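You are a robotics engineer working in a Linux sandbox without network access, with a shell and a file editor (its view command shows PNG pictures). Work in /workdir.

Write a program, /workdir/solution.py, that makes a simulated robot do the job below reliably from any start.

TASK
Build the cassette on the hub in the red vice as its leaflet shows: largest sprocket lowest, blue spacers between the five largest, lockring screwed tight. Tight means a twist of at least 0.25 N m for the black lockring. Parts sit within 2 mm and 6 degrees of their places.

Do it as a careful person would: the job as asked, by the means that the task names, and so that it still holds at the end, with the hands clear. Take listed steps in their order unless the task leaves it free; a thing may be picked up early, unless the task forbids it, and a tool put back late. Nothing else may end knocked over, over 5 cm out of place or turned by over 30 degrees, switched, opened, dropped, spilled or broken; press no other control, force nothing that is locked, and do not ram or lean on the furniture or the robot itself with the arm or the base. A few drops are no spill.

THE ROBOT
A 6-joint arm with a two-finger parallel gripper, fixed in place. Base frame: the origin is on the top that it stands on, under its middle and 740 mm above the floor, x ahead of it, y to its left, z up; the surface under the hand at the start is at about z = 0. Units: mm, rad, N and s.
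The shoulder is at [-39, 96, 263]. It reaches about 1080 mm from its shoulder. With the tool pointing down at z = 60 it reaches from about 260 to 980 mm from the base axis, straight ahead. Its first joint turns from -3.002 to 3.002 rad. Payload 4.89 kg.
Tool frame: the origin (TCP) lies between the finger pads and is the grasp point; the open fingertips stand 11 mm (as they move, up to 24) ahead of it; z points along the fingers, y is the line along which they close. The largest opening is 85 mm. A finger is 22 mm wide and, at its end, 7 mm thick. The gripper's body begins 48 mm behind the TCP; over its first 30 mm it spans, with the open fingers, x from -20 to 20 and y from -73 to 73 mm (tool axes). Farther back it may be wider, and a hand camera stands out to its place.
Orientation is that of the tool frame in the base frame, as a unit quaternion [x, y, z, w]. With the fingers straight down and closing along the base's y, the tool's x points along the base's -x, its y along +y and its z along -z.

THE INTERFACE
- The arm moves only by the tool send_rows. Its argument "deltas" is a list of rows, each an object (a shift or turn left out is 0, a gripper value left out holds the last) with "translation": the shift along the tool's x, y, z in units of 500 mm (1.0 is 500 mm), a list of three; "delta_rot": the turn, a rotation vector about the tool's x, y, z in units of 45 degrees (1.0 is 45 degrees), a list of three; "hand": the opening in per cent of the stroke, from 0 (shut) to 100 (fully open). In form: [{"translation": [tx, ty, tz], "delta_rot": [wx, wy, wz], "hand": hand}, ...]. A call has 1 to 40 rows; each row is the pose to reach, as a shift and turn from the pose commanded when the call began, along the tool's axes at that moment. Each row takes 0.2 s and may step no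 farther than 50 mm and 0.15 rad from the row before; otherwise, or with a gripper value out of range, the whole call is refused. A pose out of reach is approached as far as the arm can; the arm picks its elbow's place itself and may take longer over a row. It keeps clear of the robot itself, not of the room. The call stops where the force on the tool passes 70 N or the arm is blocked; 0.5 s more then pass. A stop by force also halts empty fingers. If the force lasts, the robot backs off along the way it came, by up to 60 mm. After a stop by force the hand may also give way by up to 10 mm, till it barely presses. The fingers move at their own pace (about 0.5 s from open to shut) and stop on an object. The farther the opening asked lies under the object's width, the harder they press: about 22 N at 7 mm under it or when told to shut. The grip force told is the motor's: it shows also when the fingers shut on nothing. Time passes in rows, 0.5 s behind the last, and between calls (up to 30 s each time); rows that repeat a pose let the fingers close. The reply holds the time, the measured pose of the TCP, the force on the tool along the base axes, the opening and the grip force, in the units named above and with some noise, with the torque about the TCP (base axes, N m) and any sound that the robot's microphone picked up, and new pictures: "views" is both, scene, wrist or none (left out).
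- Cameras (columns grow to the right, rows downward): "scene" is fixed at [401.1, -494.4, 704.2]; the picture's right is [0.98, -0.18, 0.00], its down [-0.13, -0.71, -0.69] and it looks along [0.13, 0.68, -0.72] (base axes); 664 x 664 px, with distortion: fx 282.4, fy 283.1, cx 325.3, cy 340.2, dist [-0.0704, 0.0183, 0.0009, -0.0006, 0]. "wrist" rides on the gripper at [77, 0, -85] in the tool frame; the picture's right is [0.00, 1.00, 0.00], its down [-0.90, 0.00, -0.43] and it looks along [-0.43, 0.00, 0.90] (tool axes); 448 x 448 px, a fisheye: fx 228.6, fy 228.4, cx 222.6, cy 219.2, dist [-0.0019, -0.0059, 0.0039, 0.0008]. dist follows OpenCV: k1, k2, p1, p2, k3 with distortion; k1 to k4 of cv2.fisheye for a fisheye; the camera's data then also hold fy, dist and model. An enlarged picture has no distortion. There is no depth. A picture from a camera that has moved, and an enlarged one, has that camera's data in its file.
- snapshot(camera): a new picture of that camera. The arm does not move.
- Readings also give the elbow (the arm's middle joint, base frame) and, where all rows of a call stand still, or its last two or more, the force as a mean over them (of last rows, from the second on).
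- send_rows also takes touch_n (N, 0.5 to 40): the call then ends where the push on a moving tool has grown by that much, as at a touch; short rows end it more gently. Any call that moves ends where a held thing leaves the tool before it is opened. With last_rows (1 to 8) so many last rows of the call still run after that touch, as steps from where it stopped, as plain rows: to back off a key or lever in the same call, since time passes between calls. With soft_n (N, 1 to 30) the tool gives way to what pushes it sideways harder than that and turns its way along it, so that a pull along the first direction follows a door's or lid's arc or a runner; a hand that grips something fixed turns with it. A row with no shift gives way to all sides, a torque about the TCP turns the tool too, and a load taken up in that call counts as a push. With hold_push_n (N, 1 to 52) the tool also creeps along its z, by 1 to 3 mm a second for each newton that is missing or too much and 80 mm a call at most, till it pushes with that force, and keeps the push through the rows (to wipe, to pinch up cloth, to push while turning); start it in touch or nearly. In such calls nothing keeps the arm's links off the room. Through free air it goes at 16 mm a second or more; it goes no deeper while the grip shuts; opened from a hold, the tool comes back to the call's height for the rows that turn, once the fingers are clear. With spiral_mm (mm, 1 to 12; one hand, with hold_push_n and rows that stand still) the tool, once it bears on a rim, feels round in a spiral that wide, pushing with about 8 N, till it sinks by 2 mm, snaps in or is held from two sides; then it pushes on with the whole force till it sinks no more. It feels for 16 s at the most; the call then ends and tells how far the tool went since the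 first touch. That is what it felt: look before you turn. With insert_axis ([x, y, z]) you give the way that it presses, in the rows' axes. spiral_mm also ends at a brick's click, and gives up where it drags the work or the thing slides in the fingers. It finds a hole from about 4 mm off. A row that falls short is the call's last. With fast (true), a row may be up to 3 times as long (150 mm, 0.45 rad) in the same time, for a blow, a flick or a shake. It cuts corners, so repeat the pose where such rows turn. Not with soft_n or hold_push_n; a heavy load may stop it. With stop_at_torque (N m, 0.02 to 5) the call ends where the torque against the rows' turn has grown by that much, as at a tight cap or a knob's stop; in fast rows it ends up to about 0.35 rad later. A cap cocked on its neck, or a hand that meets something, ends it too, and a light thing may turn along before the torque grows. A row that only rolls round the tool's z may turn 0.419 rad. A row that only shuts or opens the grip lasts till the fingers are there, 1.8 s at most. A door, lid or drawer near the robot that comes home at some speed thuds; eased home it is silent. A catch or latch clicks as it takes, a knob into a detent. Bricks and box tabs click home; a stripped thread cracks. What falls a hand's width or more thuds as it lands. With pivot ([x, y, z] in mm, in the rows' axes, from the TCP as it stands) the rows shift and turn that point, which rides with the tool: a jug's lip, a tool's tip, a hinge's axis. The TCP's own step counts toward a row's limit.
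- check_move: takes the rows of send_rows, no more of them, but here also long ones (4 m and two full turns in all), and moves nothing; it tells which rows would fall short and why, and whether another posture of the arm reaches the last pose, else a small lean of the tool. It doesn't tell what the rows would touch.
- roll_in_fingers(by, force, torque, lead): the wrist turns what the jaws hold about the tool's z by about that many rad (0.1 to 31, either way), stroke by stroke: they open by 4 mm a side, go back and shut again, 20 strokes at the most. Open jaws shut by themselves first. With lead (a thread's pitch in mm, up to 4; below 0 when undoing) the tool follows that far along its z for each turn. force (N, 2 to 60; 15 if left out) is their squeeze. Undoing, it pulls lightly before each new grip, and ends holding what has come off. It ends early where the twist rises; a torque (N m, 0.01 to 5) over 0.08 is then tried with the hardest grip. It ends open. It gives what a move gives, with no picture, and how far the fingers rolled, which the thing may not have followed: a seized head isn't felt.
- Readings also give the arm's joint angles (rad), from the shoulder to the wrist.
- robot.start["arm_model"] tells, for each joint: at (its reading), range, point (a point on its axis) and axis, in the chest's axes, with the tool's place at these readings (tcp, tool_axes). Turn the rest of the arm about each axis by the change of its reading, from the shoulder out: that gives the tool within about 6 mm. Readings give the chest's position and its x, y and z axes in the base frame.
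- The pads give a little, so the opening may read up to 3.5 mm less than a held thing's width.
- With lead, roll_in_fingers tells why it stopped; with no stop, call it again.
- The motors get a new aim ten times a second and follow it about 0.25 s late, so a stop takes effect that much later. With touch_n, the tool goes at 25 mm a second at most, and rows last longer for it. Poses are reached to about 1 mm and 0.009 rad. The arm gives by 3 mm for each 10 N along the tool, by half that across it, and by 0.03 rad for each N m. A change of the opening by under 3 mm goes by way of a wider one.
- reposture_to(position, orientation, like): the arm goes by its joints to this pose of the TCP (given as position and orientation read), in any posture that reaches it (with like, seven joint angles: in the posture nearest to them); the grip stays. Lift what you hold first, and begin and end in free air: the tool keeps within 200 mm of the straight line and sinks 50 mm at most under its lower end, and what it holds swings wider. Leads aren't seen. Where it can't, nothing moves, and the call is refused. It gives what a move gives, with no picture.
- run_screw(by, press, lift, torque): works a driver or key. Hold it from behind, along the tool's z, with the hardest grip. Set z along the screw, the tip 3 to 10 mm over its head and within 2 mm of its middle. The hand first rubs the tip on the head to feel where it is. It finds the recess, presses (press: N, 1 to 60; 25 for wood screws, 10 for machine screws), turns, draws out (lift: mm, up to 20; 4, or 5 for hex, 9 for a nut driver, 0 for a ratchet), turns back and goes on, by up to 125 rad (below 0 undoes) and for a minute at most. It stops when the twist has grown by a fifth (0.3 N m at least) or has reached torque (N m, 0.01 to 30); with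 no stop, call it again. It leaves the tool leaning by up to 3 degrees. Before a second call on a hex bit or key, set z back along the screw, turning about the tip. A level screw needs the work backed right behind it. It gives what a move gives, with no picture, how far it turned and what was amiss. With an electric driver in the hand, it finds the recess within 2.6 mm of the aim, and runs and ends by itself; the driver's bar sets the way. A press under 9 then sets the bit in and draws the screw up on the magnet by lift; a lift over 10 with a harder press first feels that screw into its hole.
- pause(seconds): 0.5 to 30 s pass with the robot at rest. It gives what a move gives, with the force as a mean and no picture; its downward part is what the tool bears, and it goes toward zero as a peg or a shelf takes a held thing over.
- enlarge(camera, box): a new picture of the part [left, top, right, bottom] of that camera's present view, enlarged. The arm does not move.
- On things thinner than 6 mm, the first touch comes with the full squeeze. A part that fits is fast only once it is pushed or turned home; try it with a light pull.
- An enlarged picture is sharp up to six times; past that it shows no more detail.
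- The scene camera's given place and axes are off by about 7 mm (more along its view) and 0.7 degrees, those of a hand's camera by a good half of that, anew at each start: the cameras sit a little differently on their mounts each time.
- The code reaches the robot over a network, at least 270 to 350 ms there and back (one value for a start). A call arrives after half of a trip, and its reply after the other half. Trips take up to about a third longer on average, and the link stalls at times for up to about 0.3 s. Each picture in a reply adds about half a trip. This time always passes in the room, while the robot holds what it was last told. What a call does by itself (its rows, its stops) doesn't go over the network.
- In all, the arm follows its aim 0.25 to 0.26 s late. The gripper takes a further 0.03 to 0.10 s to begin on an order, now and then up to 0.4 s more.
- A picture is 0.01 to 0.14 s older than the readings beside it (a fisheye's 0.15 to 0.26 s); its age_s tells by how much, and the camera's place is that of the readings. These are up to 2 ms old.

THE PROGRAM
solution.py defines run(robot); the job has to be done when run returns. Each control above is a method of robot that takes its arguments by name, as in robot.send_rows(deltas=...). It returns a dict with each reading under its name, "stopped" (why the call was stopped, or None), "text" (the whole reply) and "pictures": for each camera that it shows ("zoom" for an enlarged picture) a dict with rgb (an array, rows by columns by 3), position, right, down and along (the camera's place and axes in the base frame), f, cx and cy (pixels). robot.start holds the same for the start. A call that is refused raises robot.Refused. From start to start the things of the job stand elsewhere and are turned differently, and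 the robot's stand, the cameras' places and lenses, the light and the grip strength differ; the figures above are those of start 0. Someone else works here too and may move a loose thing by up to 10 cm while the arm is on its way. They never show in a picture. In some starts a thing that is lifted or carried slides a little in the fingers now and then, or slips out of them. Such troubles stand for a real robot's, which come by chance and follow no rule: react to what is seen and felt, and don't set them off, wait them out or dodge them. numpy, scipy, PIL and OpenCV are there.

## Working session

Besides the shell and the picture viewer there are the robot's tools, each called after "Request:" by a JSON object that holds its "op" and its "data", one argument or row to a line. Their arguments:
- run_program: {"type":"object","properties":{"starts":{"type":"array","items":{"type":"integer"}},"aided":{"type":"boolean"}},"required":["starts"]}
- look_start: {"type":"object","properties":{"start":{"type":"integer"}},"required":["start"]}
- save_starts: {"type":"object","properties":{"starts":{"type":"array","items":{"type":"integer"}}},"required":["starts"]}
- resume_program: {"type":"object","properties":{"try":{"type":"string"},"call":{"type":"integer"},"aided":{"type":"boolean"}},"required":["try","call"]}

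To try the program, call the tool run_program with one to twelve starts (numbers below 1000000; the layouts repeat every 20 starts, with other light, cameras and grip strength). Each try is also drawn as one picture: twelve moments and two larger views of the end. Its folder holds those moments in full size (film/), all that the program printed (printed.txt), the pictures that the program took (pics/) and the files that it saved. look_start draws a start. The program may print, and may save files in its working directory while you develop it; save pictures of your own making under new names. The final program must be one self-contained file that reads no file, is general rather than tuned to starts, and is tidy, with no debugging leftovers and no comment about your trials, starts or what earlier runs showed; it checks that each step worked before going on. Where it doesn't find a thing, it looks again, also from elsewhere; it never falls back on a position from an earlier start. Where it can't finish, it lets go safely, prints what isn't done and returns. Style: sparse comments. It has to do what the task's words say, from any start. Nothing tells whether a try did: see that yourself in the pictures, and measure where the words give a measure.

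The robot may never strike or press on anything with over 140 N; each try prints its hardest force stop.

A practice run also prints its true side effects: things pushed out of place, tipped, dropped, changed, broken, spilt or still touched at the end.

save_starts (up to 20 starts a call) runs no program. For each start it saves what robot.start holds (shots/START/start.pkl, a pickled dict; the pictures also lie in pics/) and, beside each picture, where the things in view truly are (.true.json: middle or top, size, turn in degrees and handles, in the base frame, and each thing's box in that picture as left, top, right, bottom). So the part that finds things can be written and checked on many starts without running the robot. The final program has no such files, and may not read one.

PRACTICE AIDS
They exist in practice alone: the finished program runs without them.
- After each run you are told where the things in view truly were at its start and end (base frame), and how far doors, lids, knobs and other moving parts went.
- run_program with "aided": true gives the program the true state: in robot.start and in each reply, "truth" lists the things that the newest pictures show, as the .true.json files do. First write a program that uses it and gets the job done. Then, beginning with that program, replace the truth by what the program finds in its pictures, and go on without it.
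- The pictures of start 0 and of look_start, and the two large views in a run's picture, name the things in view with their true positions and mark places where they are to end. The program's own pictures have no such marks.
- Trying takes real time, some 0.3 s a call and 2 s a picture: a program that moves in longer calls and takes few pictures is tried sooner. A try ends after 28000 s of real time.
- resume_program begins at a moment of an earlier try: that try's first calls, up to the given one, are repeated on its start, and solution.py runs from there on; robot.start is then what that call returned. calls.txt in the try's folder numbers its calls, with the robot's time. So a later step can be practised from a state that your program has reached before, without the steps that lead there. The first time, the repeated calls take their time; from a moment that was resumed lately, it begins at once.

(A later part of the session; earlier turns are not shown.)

```bash
cd /workdir; cat src/b_robot.py
```

```text
# ---------------------------------------------------------------- the arm and its camera

CAMERA_PITCH = 0.4449
MOUNT = Pose(np.array([77.0, 0.0, -84.2]), turn('y', -CAMERA_PITCH) @ turn('z', math.pi / 2))
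STROKE = 85.0
STEEP, STEEP_BACK = 1.05, -0.8  # the leans at which the hand still clears the bench, camera up and camera down
NEAREST = 285.0  # any nearer to its first joint, and the arm leans back into the room behind it


class Trouble(Exception):
    """The job can't go on."""


class Mishap(Exception):
    """This attempt at a part has failed."""


def fingertips(gap):
    """How far ahead of the TCP the fingers end."""
    return math.sqrt(57.15 ** 2 - (gap / 2 - 5.4) ** 2) - 32.7


def hand_hull(gap):
    """Points round the fingers, their links, the palm and the camera's bracket, in the tool's frame."""
    def box(x0, x1, y, *zs):
        t = np.linspace(0, 1, 25)[:, None]
        corners = np.array([[x0, -y], [x1, -y], [x1, y], [x0, y], [x0, -y]])
        ring = np.vstack([a + t * (b - a) for a, b in zip(corners, corners[1:])])
        return [np.column_stack([ring, np.full(len(ring), z)]) for z in zs]
    palm = [outline(38.0, around(36), z)[:, :3] for z in (-96, -130)]
    return np.vstack(box(-11, 11, gap / 2 + 12, 24, 0) + box(-20, 20, max(70, gap / 2 + 35), -18, -55, -90)
                     + box(-56, 100, 16, -76, -120) + palm)


def lies_low(kind, part):
    return part.tilted or part.p[2] < max(kind.rest - 3, 11)


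def hugs_ground(kind, part):
    """Level pads ride up over so thin a plate; it has to be taken by their corners."""
    return kind.height < 3 and lies_low(kind, part) and not part.tilted


def grip_turns(kind, part):
    """The turns of the hand that set the pads on the tips of two teeth, or a pad's corner on one."""
    if part.tilted or not kind.teeth:
        return azimuth(part.normal) + np.arange(36) * math.tau / 36
    gaps = part.yaw + np.arange(kind.teeth) * math.tau / kind.teeth
    aside = math.pi / kind.teeth / (1 + kind.teeth % 2) if hugs_ground(kind, part) else 0.0
    return np.add.outer(gaps + aside, [math.pi / 2, -math.pi / 2]).ravel()


def wrist_turn(pose):
    return wrap(pose.yaw - azimuth(pose.p))


def leg(a, b, step):
    """Poses from a to b, turning the way that keeps the last joint off its stops."""
    spin = wrist_turn(b) - wrist_turn(a) + wrap(azimuth(b.p) - azimuth(a.p))
    lean = Rot.from_matrix((turn('z', spin) @ a.R).T @ b.R).as_rotvec()
    n = max(1, math.ceil(np.linalg.norm(b.p - a.p) / step), math.ceil((abs(spin) + np.linalg.norm(lean)) / 0.14))
    return [Pose(a.p + (b.p - a.p) * t, turn('z', spin * t) @ a.R @ Rot.from_rotvec(lean * t).as_matrix())
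            for t in np.arange(1, n + 1) / n]


def nearest(path, point):
    """The pose on a path that lies nearest to a point."""
    poses = [Pose(a.p + (b.p - a.p) * t, b.R) for a, b in zip(path, path[1:]) for t in np.linspace(0, 1, 21)]
    return min(poses, key=lambda pose: np.linalg.norm(pose.p - point))


class Arm:
    def __init__(self, robot):
        self.robot = robot
        self.lens = robot.start['pictures']['wrist']
        self.foot = np.array(robot.start['arm_model']['point'][0])
        self.mount = MOUNT
        self.read(robot.start)

    def read(self, reply, aim=None):
        """Takes in a reply; aim is the pose that is now commanded, where that is known."""
        self.reply = reply
        self.tool = Pose(np.array(reply['position'], float), Rot.from_quat(reply['orientation']).as_matrix())
        self.gap = reply['finger_gap']
        self.aim = aim if aim is not None and np.linalg.norm(aim.p - self.tool.p) < 7 else self.tool
        return reply

    def rows(self, poses, gap=None):
        rows = []
        for pose in poses:
            d = self.aim.inverse() * pose
            rows.append({'translation': (d.p / 500).tolist(),
                         'delta_rot': (Rot.from_matrix(d.R).as_rotvec() / (math.pi / 4)).tolist()})
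            if gap is not None:
                rows[-1]['hand'] = float(np.clip(100 * gap / STROKE, 0, 100))
        return rows

    def send(self, poses, gap=None, **options):
        start = self.aim
        reply = self.robot.send_rows(deltas=self.rows(poses, gap), **options)
        arrived = not reply['stopped'] and 'out of reach' not in reply['text']
        aim = poses[-1] if arrived and 'hold_push_n' not in options else None
        if "on the row's line" in reply['text']:
            aim = nearest([start] + poses, np.array(reply['position']))
        self.read(reply, aim)
        if not arrived: dbg('   stopped:', str(reply['stopped'])[:60], self.tool.p, reply['contact_force'])  #D
        if 'sound' in reply['text'] or 'heard' in reply['text']: dbg('   SOUND', [l for l in reply['text'].split('\n') if 'sound' in l or 'heard' in l])  #D
        return arrived

    def move(self, *targets, gap=None, step=45.0, **options):
        """Goes through the poses in turn; False if it was stopped or fell short."""
        path = []
        for target in targets:
            path += leg(path[-1] if path else self.aim, target, step)
        return all(self.send(path[k:k + 40], gap, **options) for k in range(0, len(path), 40))

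    def trimmed(self, pose):
        """The aim that brings the tool to a pose near by, allowing for how far it now lags its aim."""
        return Pose(pose.p + self.aim.p - self.tool.p, self.aim.R @ self.tool.R.T @ pose.R)

    def reaches(self, pose):
        return (apart(pose.p, self.foot) > NEAREST - 10
                and 'fall short' not in self.robot.check_move(deltas=self.rows([pose]))['text'])

    def grip(self, gap):
        self.send([self.aim] * 3, gap)

    def feel_in(self, width):
        """Presses lightly and circles till what is held sinks into its place."""
        self.send([self.aim] * 10, hold_push_n=6, spiral_mm=width, insert_axis=(-self.aim.R[2]).tolist())

    def roll(self, by, **options):
        return self.read(self.robot.roll_in_fingers(by=by, lead=math.copysign(THREAD_PITCH, by), **options))

    def picture(self, box):
        """An enlarged picture. Its camera's place is a second reading of the tool's pose, so both are blended."""
        pic = self.robot.enlarge(camera='wrist', box=[int(round(v)) for v in box])['pictures']['zoom']
        told = camera_of(pic) * MOUNT.inverse()
        self.tool = Pose(0.6 * told.p + 0.4 * np.array(self.reply['position']), told.R)
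        pic = seen_from(pic, self.tool * self.mount)
        keep(pic, self.tool)  #D
        return pic

    def look(self, centre, radius):
        rim = centre + radius * np.array([heading(t) for t in around(16)])
        uv = project(seen_from(self.lens, self.tool * self.mount), rim)
        half = float(np.clip(np.ptp(uv, axis=0).max() / 2, 32, 150))
        u, v = ((uv.max(0) + uv.min(0)) / 2).clip(half, len(self.lens['rgb']) - 1 - half)
        return self.picture([u - half, v - half, u + half, v + half])


# ---------------------------------------------------------------- the job

class Job:
    def __init__(self, robot):
        self.arm = Arm(robot)
        self.white = np.zeros(2)
        self.hub = None
        self.built = []
        self.seen = []
        self.bad_grips = []
        self.resting = None
        self.bench = grid(level([0, 0, 0]), 1200, 4)
        self.room = np.full(self.bench.shape[:2], 999.0)
        self.bare = np.zeros(self.bench.shape[:2], np.uint8)

    @property
    def cruise(self):
        """A height of the TCP at which anything held clears the axle."""
        return (self.hub.p[2] if self.hub else HUB_HEIGHT) + AXLE_TOP + 45

    @property
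    def stack_top(self):
        return self.hub.p[2] + SEAT + sum(kind.height for kind in self.built)

    @property
    def to_do(self):
        return (STACK + [LOCKRING])[len(self.built):]

    def overhead(self, pose):
        """A pose raised to the cruising height, where the arm needs more room from its foot."""
        out = max(NEAREST + 30 - apart(pose.p, self.arm.foot), 0) * heading(azimuth(pose.p - self.arm.foot))
        return pose.shifted(out + UP * max(self.cruise - pose.p[2], 0))

    def travel(self, target, **options):
        """Up, across and down to a pose."""
        route = [self.overhead(pose) for pose in (self.arm.aim, target) if pose.p[2] < self.cruise - 3]
        return self.arm.move(*route, target, **options)

    def hover(self, camera_place, yaw, pitch=0.0, roll=0.0):
        R = hand_down(camera_place, yaw).R @ turn('y', pitch) @ turn('x', roll)
        return Pose(camera_place - R @ self.arm.mount.p, R)

    # ------------------------------------------------------------ finding the hub

    def vice_places(self):
        arm = self.arm
        guesses = [g for pic in arm.robot.start['pictures'].values() for g in vice_guesses(pic)]
        yield from (at for _, at in sorted(guesses, key=lambda g: -g[0])[:4])
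        for side in (0.0, 0.7, -0.7):
            yaw = 0.4 + side
            self.travel(hand_down(450 * heading(yaw) + 420 * UP, yaw))
            pic = arm.robot.snapshot(camera='wrist')['pictures']['wrist']
            yield from (at for _, at in vice_guesses(pic)[:2])

    def find_hub(self):
        arm = self.arm
        for guess in self.vice_places():
            top = np.array([guess[0], guess[1], HUB_HEIGHT])
            high = self.hover(top + 290 * UP, azimuth(top))
            if not arm.reaches(high) or not self.travel(high, gap=STROKE):
                continue
            pic = arm.look(top, 110)
            self.white = white_point(*sample(pic, grid(level(top - HUB_HEIGHT * UP), 200, 2)))
            top = hub_top(pic, top, 75)
            plate = None if top is None else vice_angle(pic, top, self.white)
            if plate is not None and self.measure_hub(top, plate):
                return
        raise Trouble('the hub in the red vice was not found')

    def measure_hub(self, top, plate):
        """Looks straight down on the hub with the hand in several attitudes, which also calibrates the camera."""
        arm, views = self.arm, []
        arm.mount, hub = MOUNT, level(top, plate)
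        for height, side, pitch, roll in ((190, 0, 0, 0), (190, 0, 0.7, 0), (130, 1.4, 0, 0), (200, 1.4, 0.3, 0.4),
                                          (290, 0, 0.1, 0), (130, -1.4, 0, 0), (200, -1.4, 0.3, -0.4),
                                          (150, 0, -0.1, 0)):
            pose = self.hover(hub.p + height * UP, azimuth(top) + side, pitch, roll)
            if not arm.reaches(pose) or not arm.move(pose):
                continue
            pic = arm.look(hub.p, 30 if views else 34)
            centre = hub_top(pic, hub.p, 14)
            if centre is None:
                continue
            turns = [hub.yaw] if views else plate + np.arange(5) * SPLINE / 5
            found, quality = max((fit(pic, HUB_EDGES, level(centre, t), (14, 10, 7, 5, 3, 2)) for t in turns),
                                 key=lambda r: r[1])
            dbg('hub view', found.p, deg(found.yaw), deg(found.tilt), quality)  #D
            if quality > 0.55:
                views.append((pic, arm.tool, find_edges(pic, HUB_EDGES, found, 1.5)))
                hub, arm.mount, jitter = calibrate(views, level(found.p, found.yaw), MOUNT)
                dbg('    ->', hub.p, deg(hub.yaw), arm.mount.p, deg(Rot.from_matrix(arm.mount.R @ MOUNT.R.T).as_rotvec()), jitter)  #D
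            elif not views:
                return False
        if len(views) < 5 or jitter > 1.0:
            return False
        yaw = min(hub.yaw + np.arange(9) * SPLINE, key=lambda t: abs(wrap(t - plate, math.pi / 2)))
        self.hub = level(hub.p, wrap(yaw))
        dbg('HUB', self.hub.p, deg(self.hub.yaw), 'white', self.white)  #D
        return True

    # ------------------------------------------------------------ finding the parts

    def posts(self):
        """The hub and what is on it as round posts: radius and height."""
        top = self.hub.p[2]
        heights = top + SEAT + np.cumsum([kind.height for kind in self.built])
        return [(29.5, top + SEAT - 4), (17.5, top + 0.6), (9.0, top + AXLE_TOP),
                *zip([kind.radius for kind in self.built], heights)]

    def behind_hub(self, pic, points, margin=4.0):
        """Which points the hub hides."""
        hidden = np.zeros(points.shape[:-1], bool)
        eye = pic['position'] - points
        across = self.hub.p[:2] - points[..., :2]
        for radius, height in self.posts():
            last = (height - points[..., 2]) / eye[..., 2]
            t = np.clip((across * eye[..., :2]).sum(-1) / (eye[..., :2] ** 2).sum(-1).clip(1e-6), 0, last)
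            hidden |= (last > 0.005) & (np.linalg.norm(across - t[..., None] * eye[..., :2], axis=-1) < radius + margin)
        return hidden

    def survey(self, side):
        """Notes the parts and the standing leaflets seen from high over the hub, with the hand turned aside."""
        centre = self.hub.p * [1, 1, 0]
        self.travel(hand_down(centre + 350 * UP, azimuth(centre) + side), gap=STROKE)
        points = grid(level(centre + 16 * UP), 470, 1)
        workable = np.linalg.norm((points - self.arm.foot)[..., :2], axis=-1) > NEAREST
        for box in ([20, 40, 240, 260], [208, 40, 428, 260]):
            pic = self.arm.picture(box)
            rgb, ok = sample(pic, points)
            ok &= ~self.behind_hub(pic, points)
            maps = colours(rgb, ok, self.white)
            grounded = band_mean(maps['bench'] + maps['wood'] - 0.3 * ok, 1, 30, 60) > 0
            for kind in dict.fromkeys(self.to_do):
                scores = part_score(rgb, maps, 1, kind)
                if kind.teeth and kind is self.to_do[0]:
                    scores = np.maximum(scores, 0.25 + 0.4 * plate_score(maps, 1, kind))
                for score, place in peaks(scores * (ok & workable & grounded), points, 20, 0.4, 8):
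                    self.seen.append((kind, score, place))
            rgb, ok = sample(pic, self.bench)
            ok &= ~self.behind_hub(pic, self.bench)
            maps = colours(rgb, ok, self.white)
            self.bare[ok] = maps['bench'][ok]
            paper = cv2.morphologyEx((maps['paper'] > 0.5).astype(np.uint8), cv2.MORPH_CLOSE, disc(3))
            paper = cv2.morphologyEx(paper, cv2.MORPH_OPEN, disc(10))
            self.room = np.minimum(self.room, 4 * cv2.distanceTransform(1 - paper, cv2.DIST_L2, 3).clip(0, 250))
        dbg('seen', [(k.name[:2], [(int(p[0]), int(p[1])) for p in self.likely(k)[:4 if k is SPACER else 2]]) for k in dict.fromkeys(self.to_do)])  #D

    def likely(self, kind):
        """Where this part may lie, the best place first. Among dark rings, nearness to the hub counts too."""
        def doubt(sighting):
            _, score, place = sighting
            likest = max(s[1] for s in self.seen if apart(s[2], place) < 10)
            return apart(place, self.hub.p) / (500 if kind is LOCKRING else 5000) - score + max(likest - score, 0)
        places = []
        for _, _, place in sorted((s for s in self.seen if s[0] is kind), key=doubt):
< truncated lines 309-458 >
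...n', seen.p, deg(seen.yaw), deg(seen.tilt), quality)  #D
        if quality < 0.4 or (kind.teeth and abs(wrap(seen.yaw - part.yaw, math.tau / kind.teeth)) > 0.06):
            raise Mishap('it has moved')
        grasp = self.grasp_pose(kind, seen, *plan)
        depth = self.straddle(kind, seen, grasp)
        if depth < 2.0 and seen.tilted:
            depth = self.straddle(kind, seen, grasp.shifted(4 * heading(azimuth(seen.normal)) - 4 * seen.tilt * UP))
        if depth > 0.8:
            arm.grip(kind.width - 6)
        dbg(' gripped', arm.gap, kind.width, arm.reply['grip_force'], (arm.tool.inverse() * seen).p, arm.reply['contact_force'])  #D
        if not self.holding(kind):
            self.bad_grips.append(plan[0])
            raise Mishap('the fingers did not get hold of it')
        self.resting = arm.aim
        self.seen = [s for s in self.seen if apart(s[2], part.p) > 20]
        held = arm.tool.inverse() * seen
        held.p[1] = 0.0
        if not lies_low(kind, seen):
            arm.grip(0)
        self.carry(kind, arm.move(arm.aim.shifted(12 * UP), step=4))
        if lies_low(kind, seen) and not hugs_ground(kind, seen):
            arm.grip(0)
            dbg(' shut', arm.gap - kind.width, arm.reply['grip_force'])  #D
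            self.carry(kind)
        return held

    def holding(self, kind):
        return kind.width - 5 < self.arm.gap < 2 * kind.radius + 2 and self.arm.reply['grip_force'] > 5

    def carry(self, kind, arrived=True):
        if not self.holding(kind):
            raise Mishap('it slipped out')
        if not arrived:
            raise Mishap('the arm was stopped')

    def let_go(self, kind):
        """Lays a held part down at its resting place, and lifts the open hand clear."""
        arm = self.arm
        if self.resting is not None and self.holding(kind):
            if apart(arm.aim.p, self.resting.p) > 3:
                self.travel(self.resting.shifted(30 * UP))
            arm.move(self.resting, step=3, touch_n=3)
            self.seen.append((kind, 1.0, self.resting.p))
        if arm.gap < kind.width + 4:
            arm.grip(min(kind.width + 10, STROKE))
        self.resting = None
        self.rise()

    def rise(self):
        if self.arm.aim.p[2] < self.cruise - 3:
            self.arm.move(self.overhead(self.arm.aim))

    def bare_spot(self):
        """The middle of the widest stretch of bare bench in easy reach."""
        free = 4 * cv2.distanceTransform(cv2.morphologyEx(self.bare, cv2.MORPH_CLOSE, disc(2)), cv2.DIST_L2, 3)
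        reach, from_hub = (np.linalg.norm((self.bench - p)[..., :2], axis=-1) for p in (self.arm.foot, self.hub.p))
        found = peaks(free * (abs(reach - 570) < 130) * (from_hub < 400) * (self.room > 200), self.bench, 50, 60, 1)
        dbg(' spot', found)  #D
        if not found:
            raise Trouble('there is no room to turn a part over')
        return found[0][1]

    def turn_over(self, kind, part, pic):
        """Takes a part from the bare bench with a steep lean, and leans back till it topples off its edge."""
        arm, spot, shape = self.arm, self.bare_spot(), FACE_DOWN.get(kind, kind)
        held = self.pick(shape, part, pic)
        swing = azimuth(spot) - azimuth(part.p)
        self.resting = level(spot + (shape.height - 2) * UP, part.yaw + swing) * held.inverse()
        self.let_go(kind)
        part, pic = self.inspect(kind, spot, (shape.height,)) or (None, None)
        if part is None or part.tilted or not upside_down(pic, kind, part):
            raise Mishap('it has moved')
        # The wrist swings out sideways, away from the hub.
        aside = azimuth(spot) + math.copysign(math.pi / 2, wrap(azimuth(spot) - azimuth(self.hub.p)))
        yaw = min(grip_turns(shape, part), key=lambda t: abs(wrap(t - aside)))
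        held = self.pick(shape, part, pic, (yaw, STEEP))
        R = turn('z', yaw + math.pi) @ DOWN @ turn('y', STEEP_BACK)
        on_edge = Pose(spot + (kind.radius - 4) * UP - R @ held.p, R)
        self.carry(kind, arm.move(arm.aim.shifted(30 * UP), on_edge.shifted(25 * UP)))
        self.resting = on_edge
        self.let_go(kind)

    # ------------------------------------------------------------ putting on

    def in_hand(self, kind, held, search):
        """Measures afresh how a part lies between the fingers."""
        arm = self.arm
        pic = arm.look((arm.tool * held).p, kind.radius + search + 2)
        guess = arm.tool * held
        pose, quality = self.refit(pic, kind, guess, search)
        dbg(' in hand', (arm.tool.inverse() * pose).p, 'moved', (arm.tool.inverse() * pose).p - held.p, 'tilt', deg(pose.tilt), 'dyaw', deg(wrap(pose.yaw - guess.yaw)), quality, arm.gap)  #D
        if quality < 0.4:
            raise Mishap('it has shifted in the fingers')
        return arm.tool.inverse() * pose

    def onto_hub(self, kind, held, yaw, underside):
        """The tool's pose that sets the held part level on the hub's axis, its underside at that height."""
        return level([self.hub.p[0], self.hub.p[1], underside + kind.height], yaw) * held.inverse()

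    def part_yaw(self, kind, held):
        """A sprocket goes on turned as the leaflet draws it, or by whole splines from that."""
        if kind.teeth:
            yaws = self.hub.yaw + SPLINE * np.array([0, 1, -1, 2, -2, 3, -3, 4, -4])
            return next(y for y in yaws if abs(wrist_turn(self.onto_hub(kind, held, y, 0))) < 2.5)
        tool = self.arm.tool
        return (tool * held).yaw + wrap(azimuth(self.hub.p) - tool.yaw)

    def lowest(self, kind, held):
        """How low a held part's underside can go before it seats or the fingertips meet a sprocket."""
        if kind is LOCKRING:
            return self.hub.p[2]
        corners = np.array([[x, y * self.arm.gap / 2, fingertips(self.arm.gap)] for x in (-11, 11) for y in (-1, 1)])
        overhang = -((corners - held.p) @ held.R[:, 2]).min() - kind.height
        if self.built and self.built[-1] is SPACER:
            overhang -= SPACER.height
        return self.stack_top + (max(overhang, 0.0) if self.built else 0.0)

    def lower(self, kind, held, yaw):
        """Lowers a held part from just over the hub; whether it is far enough on to be let go."""
        arm, top, lowest = self.arm, self.hub.p[2], self.lowest(kind, held)

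        def underside():
            return (arm.tool * held).p[2] - kind.height
        arm.move(*(arm.trimmed(self.onto_hub(kind, held, yaw, z)) for z in (max(top, lowest) + 1.5, lowest - 1.5)),
                 step=2, touch_n=5)
        dbg(' lowered: top', underside() - top, 'lowest', underside() - lowest, 'xy', ((arm.tool * held).p - self.hub.p)[:2], arm.reply['contact_force'])  #D
        if lowest < top + 0.7 and underside() > min(lowest + 0.6, top - 2) and self.holding(kind):
            arm.feel_in(2)
            dbg(' felt: top', underside() - top, 'lowest', underside() - lowest, 'xy', ((arm.tool * held).p - self.hub.p)[:2], arm.reply['contact_force'])  #D
        if lowest + 1.5 < underside() < top - 3 and self.holding(kind):
            arm.move(arm.aim.shifted((lowest - 1 - underside()) * UP), step=2, touch_n=8)
            dbg(' pushed: lowest', underside() - lowest)  #D
        self.carry(kind)
        return apart((arm.tool * held).p, self.hub.p) < 2.5 and underside() < max(top - 3, lowest + 0.8)

    def slide_on(self, kind, held):
        """Carries a part over the axle and lets it go on the splines or the thread; gives its turn."""
        arm, top = self.arm, self.hub.p[2]
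        over = self.onto_hub(kind, held, self.part_yaw(kind, held), top + AXLE_TOP + 14)
        self.carry(kind, self.travel(over.shifted(50 * over.R[:, 0] * [1, 1, 0])))
        held = self.in_hand(kind, held, 10)
        yaw = self.part_yaw(kind, held)
        self.carry(kind, arm.move(self.onto_hub(kind, held, yaw, top + AXLE_TOP + 8)))
        for twist in (0.0, 0.04, -0.04, 0.0):
            arm.move(self.onto_hub(kind, held, yaw + twist, max(top, self.lowest(kind, held)) + 3), step=5, touch_n=4)
            self.carry(kind)
            held = self.in_hand(kind, held, 4)
            dbg(' off', (arm.tool * held).p - self.hub.p, deg(wrap((arm.tool * held).yaw - yaw)), deg((arm.tool * held).tilt))  #D
            if self.lower(kind, held, yaw + twist):
                arm.grip(min(kind.width + 9, STROKE))
                self.resting = None
                return yaw
            arm.move(arm.aim.shifted(4 * UP), step=2)
        raise Mishap('it does not go on')

    def seated(self, kind, yaw):
        """Whether the picture shows the part lying flat at its height in the stack."""
        want = level([self.hub.p[0], self.hub.p[1], self.stack_top + kind.height], yaw)
        pic = self.arm.look(want.p, kind.radius + 6)

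        def visible(edges):
            return edges[~self.behind_hub(pic, placed(edges, want), 0.8)]
        rim = visible(kind.rim)
        if kind.teeth:
            pose, quality = fit(pic, rim, want, (10, 7, 5, 3, 2))
        else:
            pose, _ = fit(pic, rim, want, (14, 10, 8), free=(2,))
            face = placed(visible(outline(kind.radius - 1, around(60))), pose)
            quality = colours(*sample(pic, face[None]), self.white)['blue'].mean()
        rise = pose.p[2] - want.p[2]
        dbg(' seated', rise, 'yaw', deg(wrap(pose.yaw - yaw)), 'tilt', deg(pose.tilt), quality, len(rim))  #D
        return quality > 0.42 and -2.6 < rise < (0.4 if kind.teeth else 2.0) and not pose.tilted

    def on_hub(self, kind):
        heights = np.linspace(self.hub.p[2], self.stack_top, 3) + kind.height
        return next(filter(None, (self.inspect(kind, self.hub.p, heights, view) for view in (0, 3, 4))), None)

    def press_home(self, kind, yaw):
        """Pushes a part down the splines with the fingertips; whether they get down to its proper height."""
        arm, gap, top = self.arm, 37.5, self.stack_top + kind.height
        centre = self.hub.p * [1, 1, 0] + fingertips(gap) * UP
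        above = hand_down(centre + (self.hub.p[2] + AXLE_TOP + 5) * UP, yaw)
        arm.move(above)
        arm.grip(gap)
        arm.move(arm.trimmed(hand_down(centre + (top - 5) * UP, yaw)), step=2, touch_n=7)
        felt = arm.tool.p[2] - fingertips(gap) - top
        dbg(' pressed', felt, arm.gap, arm.reply['contact_force'])  #D
        arm.move(above, step=8)
        arm.grip(STROKE)
        return felt < 0.5

    def seat(self, kind, yaw):
        """Checks that a part has gone all the way down, and pushes it there if it hangs."""
        if self.seated(kind, yaw):
            return
        found = self.on_hub(kind)
        if found and apart(found[0].p, self.hub.p) > 1.5:
            raise Mishap('it lies askew on the hub')
        down = any(self.press_home(kind, azimuth(self.hub.p) + side) for side in (0, 0.8, -0.8))
        if not (down and self.seated(kind, yaw)):
            raise Mishap('it is not seated')

    def put_on(self, kind, part, pic):
        if kind is not LOCKRING:
            self.seat(kind, self.slide_on(kind, self.pick(kind, part, pic)))
            return
        if apart(part.p, self.hub.p) > 1.5:
            self.slide_on(kind, self.pick(kind, part, pic))
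        self.screw_down()

    # ------------------------------------------------------------ the lockring

    def ring_height(self, guess):
        """How far the lockring's top stands over the splines."""
        pic = self.arm.look(self.hub.p + guess * UP, 30)
        ring, quality = match_part(pic, LOCKRING, level(self.hub.p + guess * UP), self.white, 4)
        dbg(' ring', ring.p - self.hub.p, deg(ring.tilt), quality)  #D
        if quality < 0.4 or apart(ring.p, self.hub.p) > 3:
            raise Mishap('it is not on the thread')
        return ring.p[2] - self.hub.p[2]

    def screw_down(self):
        """Turns the lockring in short runs, looks at its height after each, and tightens it once it is down."""
        arm, torque = self.arm, 0.4
        height = self.ring_height(LOCKRING.height)
        for _ in range(9):
            hold = hand_down(self.hub.p + UP * (height - 5.7 + fingertips(LOCKRING.width)), arm.aim.yaw)
            arm.move(hold.shifted(3 * UP), step=8, touch_n=5, gap=52)
            arm.move(arm.trimmed(hold), step=2, touch_n=5)
            mark(self, 'roll')  #D
            left = (height - LOCKRING_HOME) / THREAD_PITCH * math.tau
            reply = arm.roll(min(12.5, left - 4)) if left > 10 else arm.roll(10.0, torque=torque)
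            dbg(' rolled', reply.get('fingers rolled'), reply.get('strokes'), reply['stopped'], arm.tool.p, arm.gap)  #D
            sunk = reply.get('fingers rolled', 0.0) / math.tau * THREAD_PITCH
            height = self.ring_height(max(height - sunk, LOCKRING_HOME))
            if reply['stopped'] and height > LOCKRING_HOME + 1.5:
                print('The lockring binds before it is down, so it is undone and started afresh.')
                arm.roll(-6.0)
                arm.grip(52)
                height = self.ring_height(height)
            elif left <= 10:
                if 'torque asked for' in reply['text']:
                    return
                torque = max(torque - 0.03, 0.31)
        raise Trouble('the lockring did not come tight')

    # ------------------------------------------------------------ the whole

    def add(self, kind):
        """Fits one part. After a mishap it is taken from wherever it then lies, which may be on the hub."""
        fallen, self.bad_grips = None, []
        for attempt in range(10):
            mark(self, kind.name)  #D
            try:
                part, pic = fallen or self.locate(kind)
                if attempt and upside_down(pic, kind, part):
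                    self.turn_over(kind, part, pic)
                    raise Mishap('it lay upside down')
                self.put_on(kind, part, pic)
                return
            except Mishap as mishap:
                print(f'Trying the {kind.name} again: {mishap}.')
                dbg('MISHAP', mishap)  #D
            self.let_go(kind)
            fallen = None
            if apart(self.arm.tool.p, self.hub.p) < 130:
                fallen = self.on_hub(kind)
                if kind is not LOCKRING and self.seated(kind, (fallen[0] if fallen else self.hub).yaw):
                    return
        raise Trouble(f'the {kind.name} could not be fitted')

    def build(self):
        if self.hub is None:  #D
            self.find_hub()  #D
        #F self.find_hub()
        while self.to_do:
            kind = self.to_do[0]
            self.add(kind)
            self.built.append(kind)
        self.rise()


def run(robot):
    job = Job(robot)
    try:
        job.build()
        print('The cassette is built and its lockring is tight.')
    except (Trouble, robot.Refused) as trouble:
        print(f'Stopped: {trouble}. Not fitted:', ', '.join(kind.name for kind in job.to_do))
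        if job.to_do:
            job.let_go(job.to_do[0])
```

```bash
cd /workdir; sed -n 305,462p src/b_robot.py
```

```text
            likest = max(s[1] for s in self.seen if apart(s[2], place) < 10)
            return apart(place, self.hub.p) / (500 if kind is LOCKRING else 5000) - score + max(likest - score, 0)
        places = []
        for _, _, place in sorted((s for s in self.seen if s[0] is kind), key=doubt):
            if all(apart(place, other) > 20 for other in places):
                places.append(place)
        return places

    def refit(self, pic, kind, guess, search):
        """A part's pose near a close guess, and how well it fits."""
        found = fit(pic, kind.edges, guess, (8, 5, 3, 2))
        if found[1] >= (0.75 if kind.teeth else 0.6):
            return found
        pose, quality = match_part(pic, kind, guess, self.white, search)
        if kind.teeth and quality > 0:
            # Lugs are faint against another sprocket, so a turn by whole teeth needs a clearly better fit.
            turned = (pose.inverse() * guess).yaw
            back = level([0, 0, 0], turned - wrap(turned, math.tau / kind.teeth))
            found = best([found, fit(pic, kind.edges, pose * back, (3, 2))])
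            quality -= 0.06
        return best([found, (pose, quality)])

    def inspect(self, kind, place, heights, view=0):
        """A closer look from above for a part with its top near these heights: its pose and the picture, or None."""
        def hub_in_the_way(yaw):
            return -round(min(apart(place - 45 * heading(yaw), self.hub.p), 110))
        yaw = sorted((azimuth(place) + side for side in (0, 1.3, -1.3, 2.4, -2.4)), key=hub_in_the_way)[view]
        self.travel(self.overhead(hand_down(place, yaw)), gap=STROKE)
        planes = [level([place[0], place[1], z]) for z in heights]
        pic = self.arm.look(planes[0].p, kind.radius + 22)
        slopes = [Pose(planes[0].p, Rot.from_rotvec(0.5 * heading(t)).as_matrix()) for t in around(10)]
        fits = []
        for guesses in (planes, slopes):
            for shape in dict.fromkeys([kind, FACE_DOWN.get(kind, kind)]):
                fits += [match_part(pic, shape, guess, self.white, 18) for guess in guesses]
            pose, quality = best(fits)
            if quality >= 0.6:
                break
        dbg(' inspect', kind.name, pose.p, deg(pose.yaw), deg(pose.tilt), quality)  #D
        return (pose, pic) if quality > 0.58 and min(heights) - 8 < pose.p[2] < max(heights) + 20 else None

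    def locate(self, kind):
        for attempt, sides in enumerate([(), (0.0, 1.57), (-0.8, 0.8), (-1.57, 2.4)]):
            if sides:
                self.seen = []
            for side in sides:
                self.survey(side)
            for place in self.likely(kind)[:attempt + 1]:
                found = self.inspect(kind, place, (kind.rest, kind.height + 3), max(attempt - 1, 0))
                if found:
                    return found
        raise Trouble(f'the {kind.name} was not found')

    # ------------------------------------------------------------ picking up

    def clearance(self, tool, gap):
        """How far the hand, coming down to this pose, stays from the hub, the vice and the leaflets."""
        if apart(tool.p, self.hub.p) < 25:
            return 20.0
        hull = hand_hull(gap) @ tool.R.T + tool.p
        x, y, _ = ((hull - self.hub.p) @ self.hub.R).T
        offs = [(np.hypot(x, y) - radius, height) for radius, height in self.posts()]
        offs += [(np.maximum(abs(x) - dx, abs(y - middle) - dy), height) for middle, dx, dy, height in VICE]
        least = min(np.maximum(off, hull[:, 2] - height).min() for off, height in offs)
        room = ndi.map_coordinates(self.room, ((hull - self.bench[0, 0])[:, 1::-1] / 4).T, order=1, mode='nearest')
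        return float(min(least, (room + 0.35 * hull[:, 2].clip(0) - 4).min()))

    @staticmethod
    def grasp_pose(kind, part, yaw, lean):
        """The hand stands square to the part, but for a lean about the line along which it closes."""
        normal = part.normal
        slant = Rot.align_vectors([normal], [UP])[0].as_rotvec()
        if part.tilted and kind.height < 4:
            # Upright fingers get deeper beside a thin part whose lower edge is on the ground.
            slant *= max(0.0, 1 - 0.25 / part.tilt)
        R = Rot.from_rotvec(slant).as_matrix() @ turn('z', yaw) @ DOWN @ turn('y', lean)
        if hugs_ground(kind, part) or lean == STEEP:
            tips = placed(outline(kind.radius, around(kind.teeth or 360), -kind.bite), part)
            across = tips @ R[:, 1]
            corner = np.array([-11 * np.sign(lean), 0, fingertips(kind.width)])
            corner += R.T @ heading(yaw) * -1.1 / math.tan(2 * lean)
            return Pose((tips[across.argmin()] + tips[across.argmax()]) / 2 - R @ corner, R)
        bite = kind.bite - 7 * abs(math.sin(lean))
        # What props up a tilted part lies under its higher half, so the fingers keep to the lower one.
        downhill = 7.5 * np.clip(R[:2, 0] @ normal[:2] / 0.07, -1, 1) * np.cross(R[:, 1], -normal)
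        return Pose(part.p + downhill - normal * bite - R[:, 2] * fingertips(kind.width), R)

    def plan_grasp(self, kind, part, pic):
        """The hand's turn and lean: pads on the tips of two teeth, clear of the rails and of what stands near."""
        on_rails = not part.tilted and abs(part.p[2] - RAIL_TOP - kind.height) < 4.5
        rails = rail_direction(pic, part, kind, self.white) if on_rails else None
        yaws = grip_turns(kind, part) + (0.0 if kind.teeth or rails is None else rails)
        leans = (0.3, -0.3) if hugs_ground(kind, part) else (0, 0.2, -0.2, 0.35, -0.35) + (0.55, -0.55) * part.tilted
        out = kind.radius + np.linspace(2, 13, 12)
        tips = np.array([[[x, side * y, 0] for x in range(-11, 12) for y in out] for side in (1, -1)])

        def footing(yaw):
            """How free the ground is where the fingertips would come down."""
            rgb, ok = sample(pic, tips @ turn('z', yaw).T + part.p)
            under = colours(rgb, ok, self.white)
            score = 30 * ((under['bench'] + under['wood']).mean() - 1)
            if rails is None:
                clutter = np.log(rgb.mean(-1) + 5).std(1).max()
                slope = abs(math.sin(yaw - azimuth(part.normal))) if part.tilted else 0.0
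                return score - 100 * clutter - 60 * slope
            off = abs(wrap(yaw - rails, math.pi))
            return score - 5 * off - 10 * max(0.0, 14 - (kind.width / 2 * math.cos(off) - 11 * math.sin(off)))

        def merit(plan):
            yaw, lean = plan
            tool = self.grasp_pose(kind, part, yaw, lean)
            clearance, twist = self.clearance(tool, kind.width + 10), abs(wrist_turn(tool))
            score = min(clearance, 20) + 3 * min(clearance - 6, 0) - 45 * abs(lean) - 3 * twist - 100 * (twist > 2.6)
            if kind.teeth:
                score -= 15 * (abs(wrap(yaw + self.hub.yaw - part.yaw - azimuth(self.hub.p))) > 2.4)
            return score + footing(yaw) - 25 * sum(abs(wrap(yaw - bad, math.pi)) < 0.4 for bad in self.bad_grips)
        plans = sorted(((yaw, lean) for yaw in yaws for lean in leans), key=merit, reverse=True)
        for plan in plans[:12]:
            if self.arm.reaches(self.grasp_pose(kind, part, *plan)):
                dbg(' plan', deg(plan[0]), plan[1], 'rails', None if rails is None else deg(rails), 'merit', merit(plan), 'clear', self.clearance(self.grasp_pose(kind, part, *plan), kind.width + 10))  #D
                return plan
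        raise Trouble(f'the {kind.name} is out of reach')

    def straddle(self, kind, part, grasp):
        """Brings the open fingers down on both sides of a part; how far below its top they get."""
        arm = self.arm
        # The fingers reach farther as they shut, so close to the ground the open ones first feel for it.
        low = lies_low(kind, part)
        opening = min(kind.width + (6 if low else 10), STROKE)
        growth = (fingertips(opening) - fingertips(kind.width)) * (grasp.R[:, 2] @ part.normal)
        arm.move(grasp.shifted(9 * part.normal), step=5, touch_n=4, gap=opening)
        for _ in range(3):
            reached = arm.move(arm.trimmed(grasp.shifted(-growth * low * part.normal)), step=2, touch_n=4)
            miss = grasp.R.T @ (arm.tool.p - grasp.p)
            if low or not reached or (abs(miss[2]) < 0.7 and abs(miss).max() < 1.6):
                break
        dbg(' down', miss, reached)  #D
        if low or not reached:
            arm.move(arm.aim.shifted(growth * part.normal), step=2)
        return kind.bite if reached else kind.bite + miss[2] - growth

    def pick(self, kind, part, pic, plan=None):
        """Takes up a part and gives its pose in the hand."""
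        arm = self.arm
        plan = plan or self.plan_grasp(kind, part, pic)
        opening = min(kind.width + 10, STROKE)
        near = self.grasp_pose(kind, part, *plan).shifted(25 * part.normal)
        self.travel(self.overhead(near), gap=opening)
        guard = {'touch_n': 8} if self.clearance(near.shifted(-25 * part.normal), opening) < 8 else {}
        if not arm.move(near, **guard):
            self.bad_grips.append(plan[0])
            raise Mishap('the way to it is blocked')
        seen, quality = self.refit(arm.look(part.p, kind.radius + 8), kind, part, 6)
        dbg(' again', seen.p, deg(seen.yaw), deg(seen.tilt), quality)  #D
        if quality < 0.4 or (kind.teeth and abs(wrap(seen.yaw - part.yaw, math.tau / kind.teeth)) > 0.06):
            raise Mishap('it has moved')
        grasp = self.grasp_pose(kind, seen, *plan)
        depth = self.straddle(kind, seen, grasp)
```

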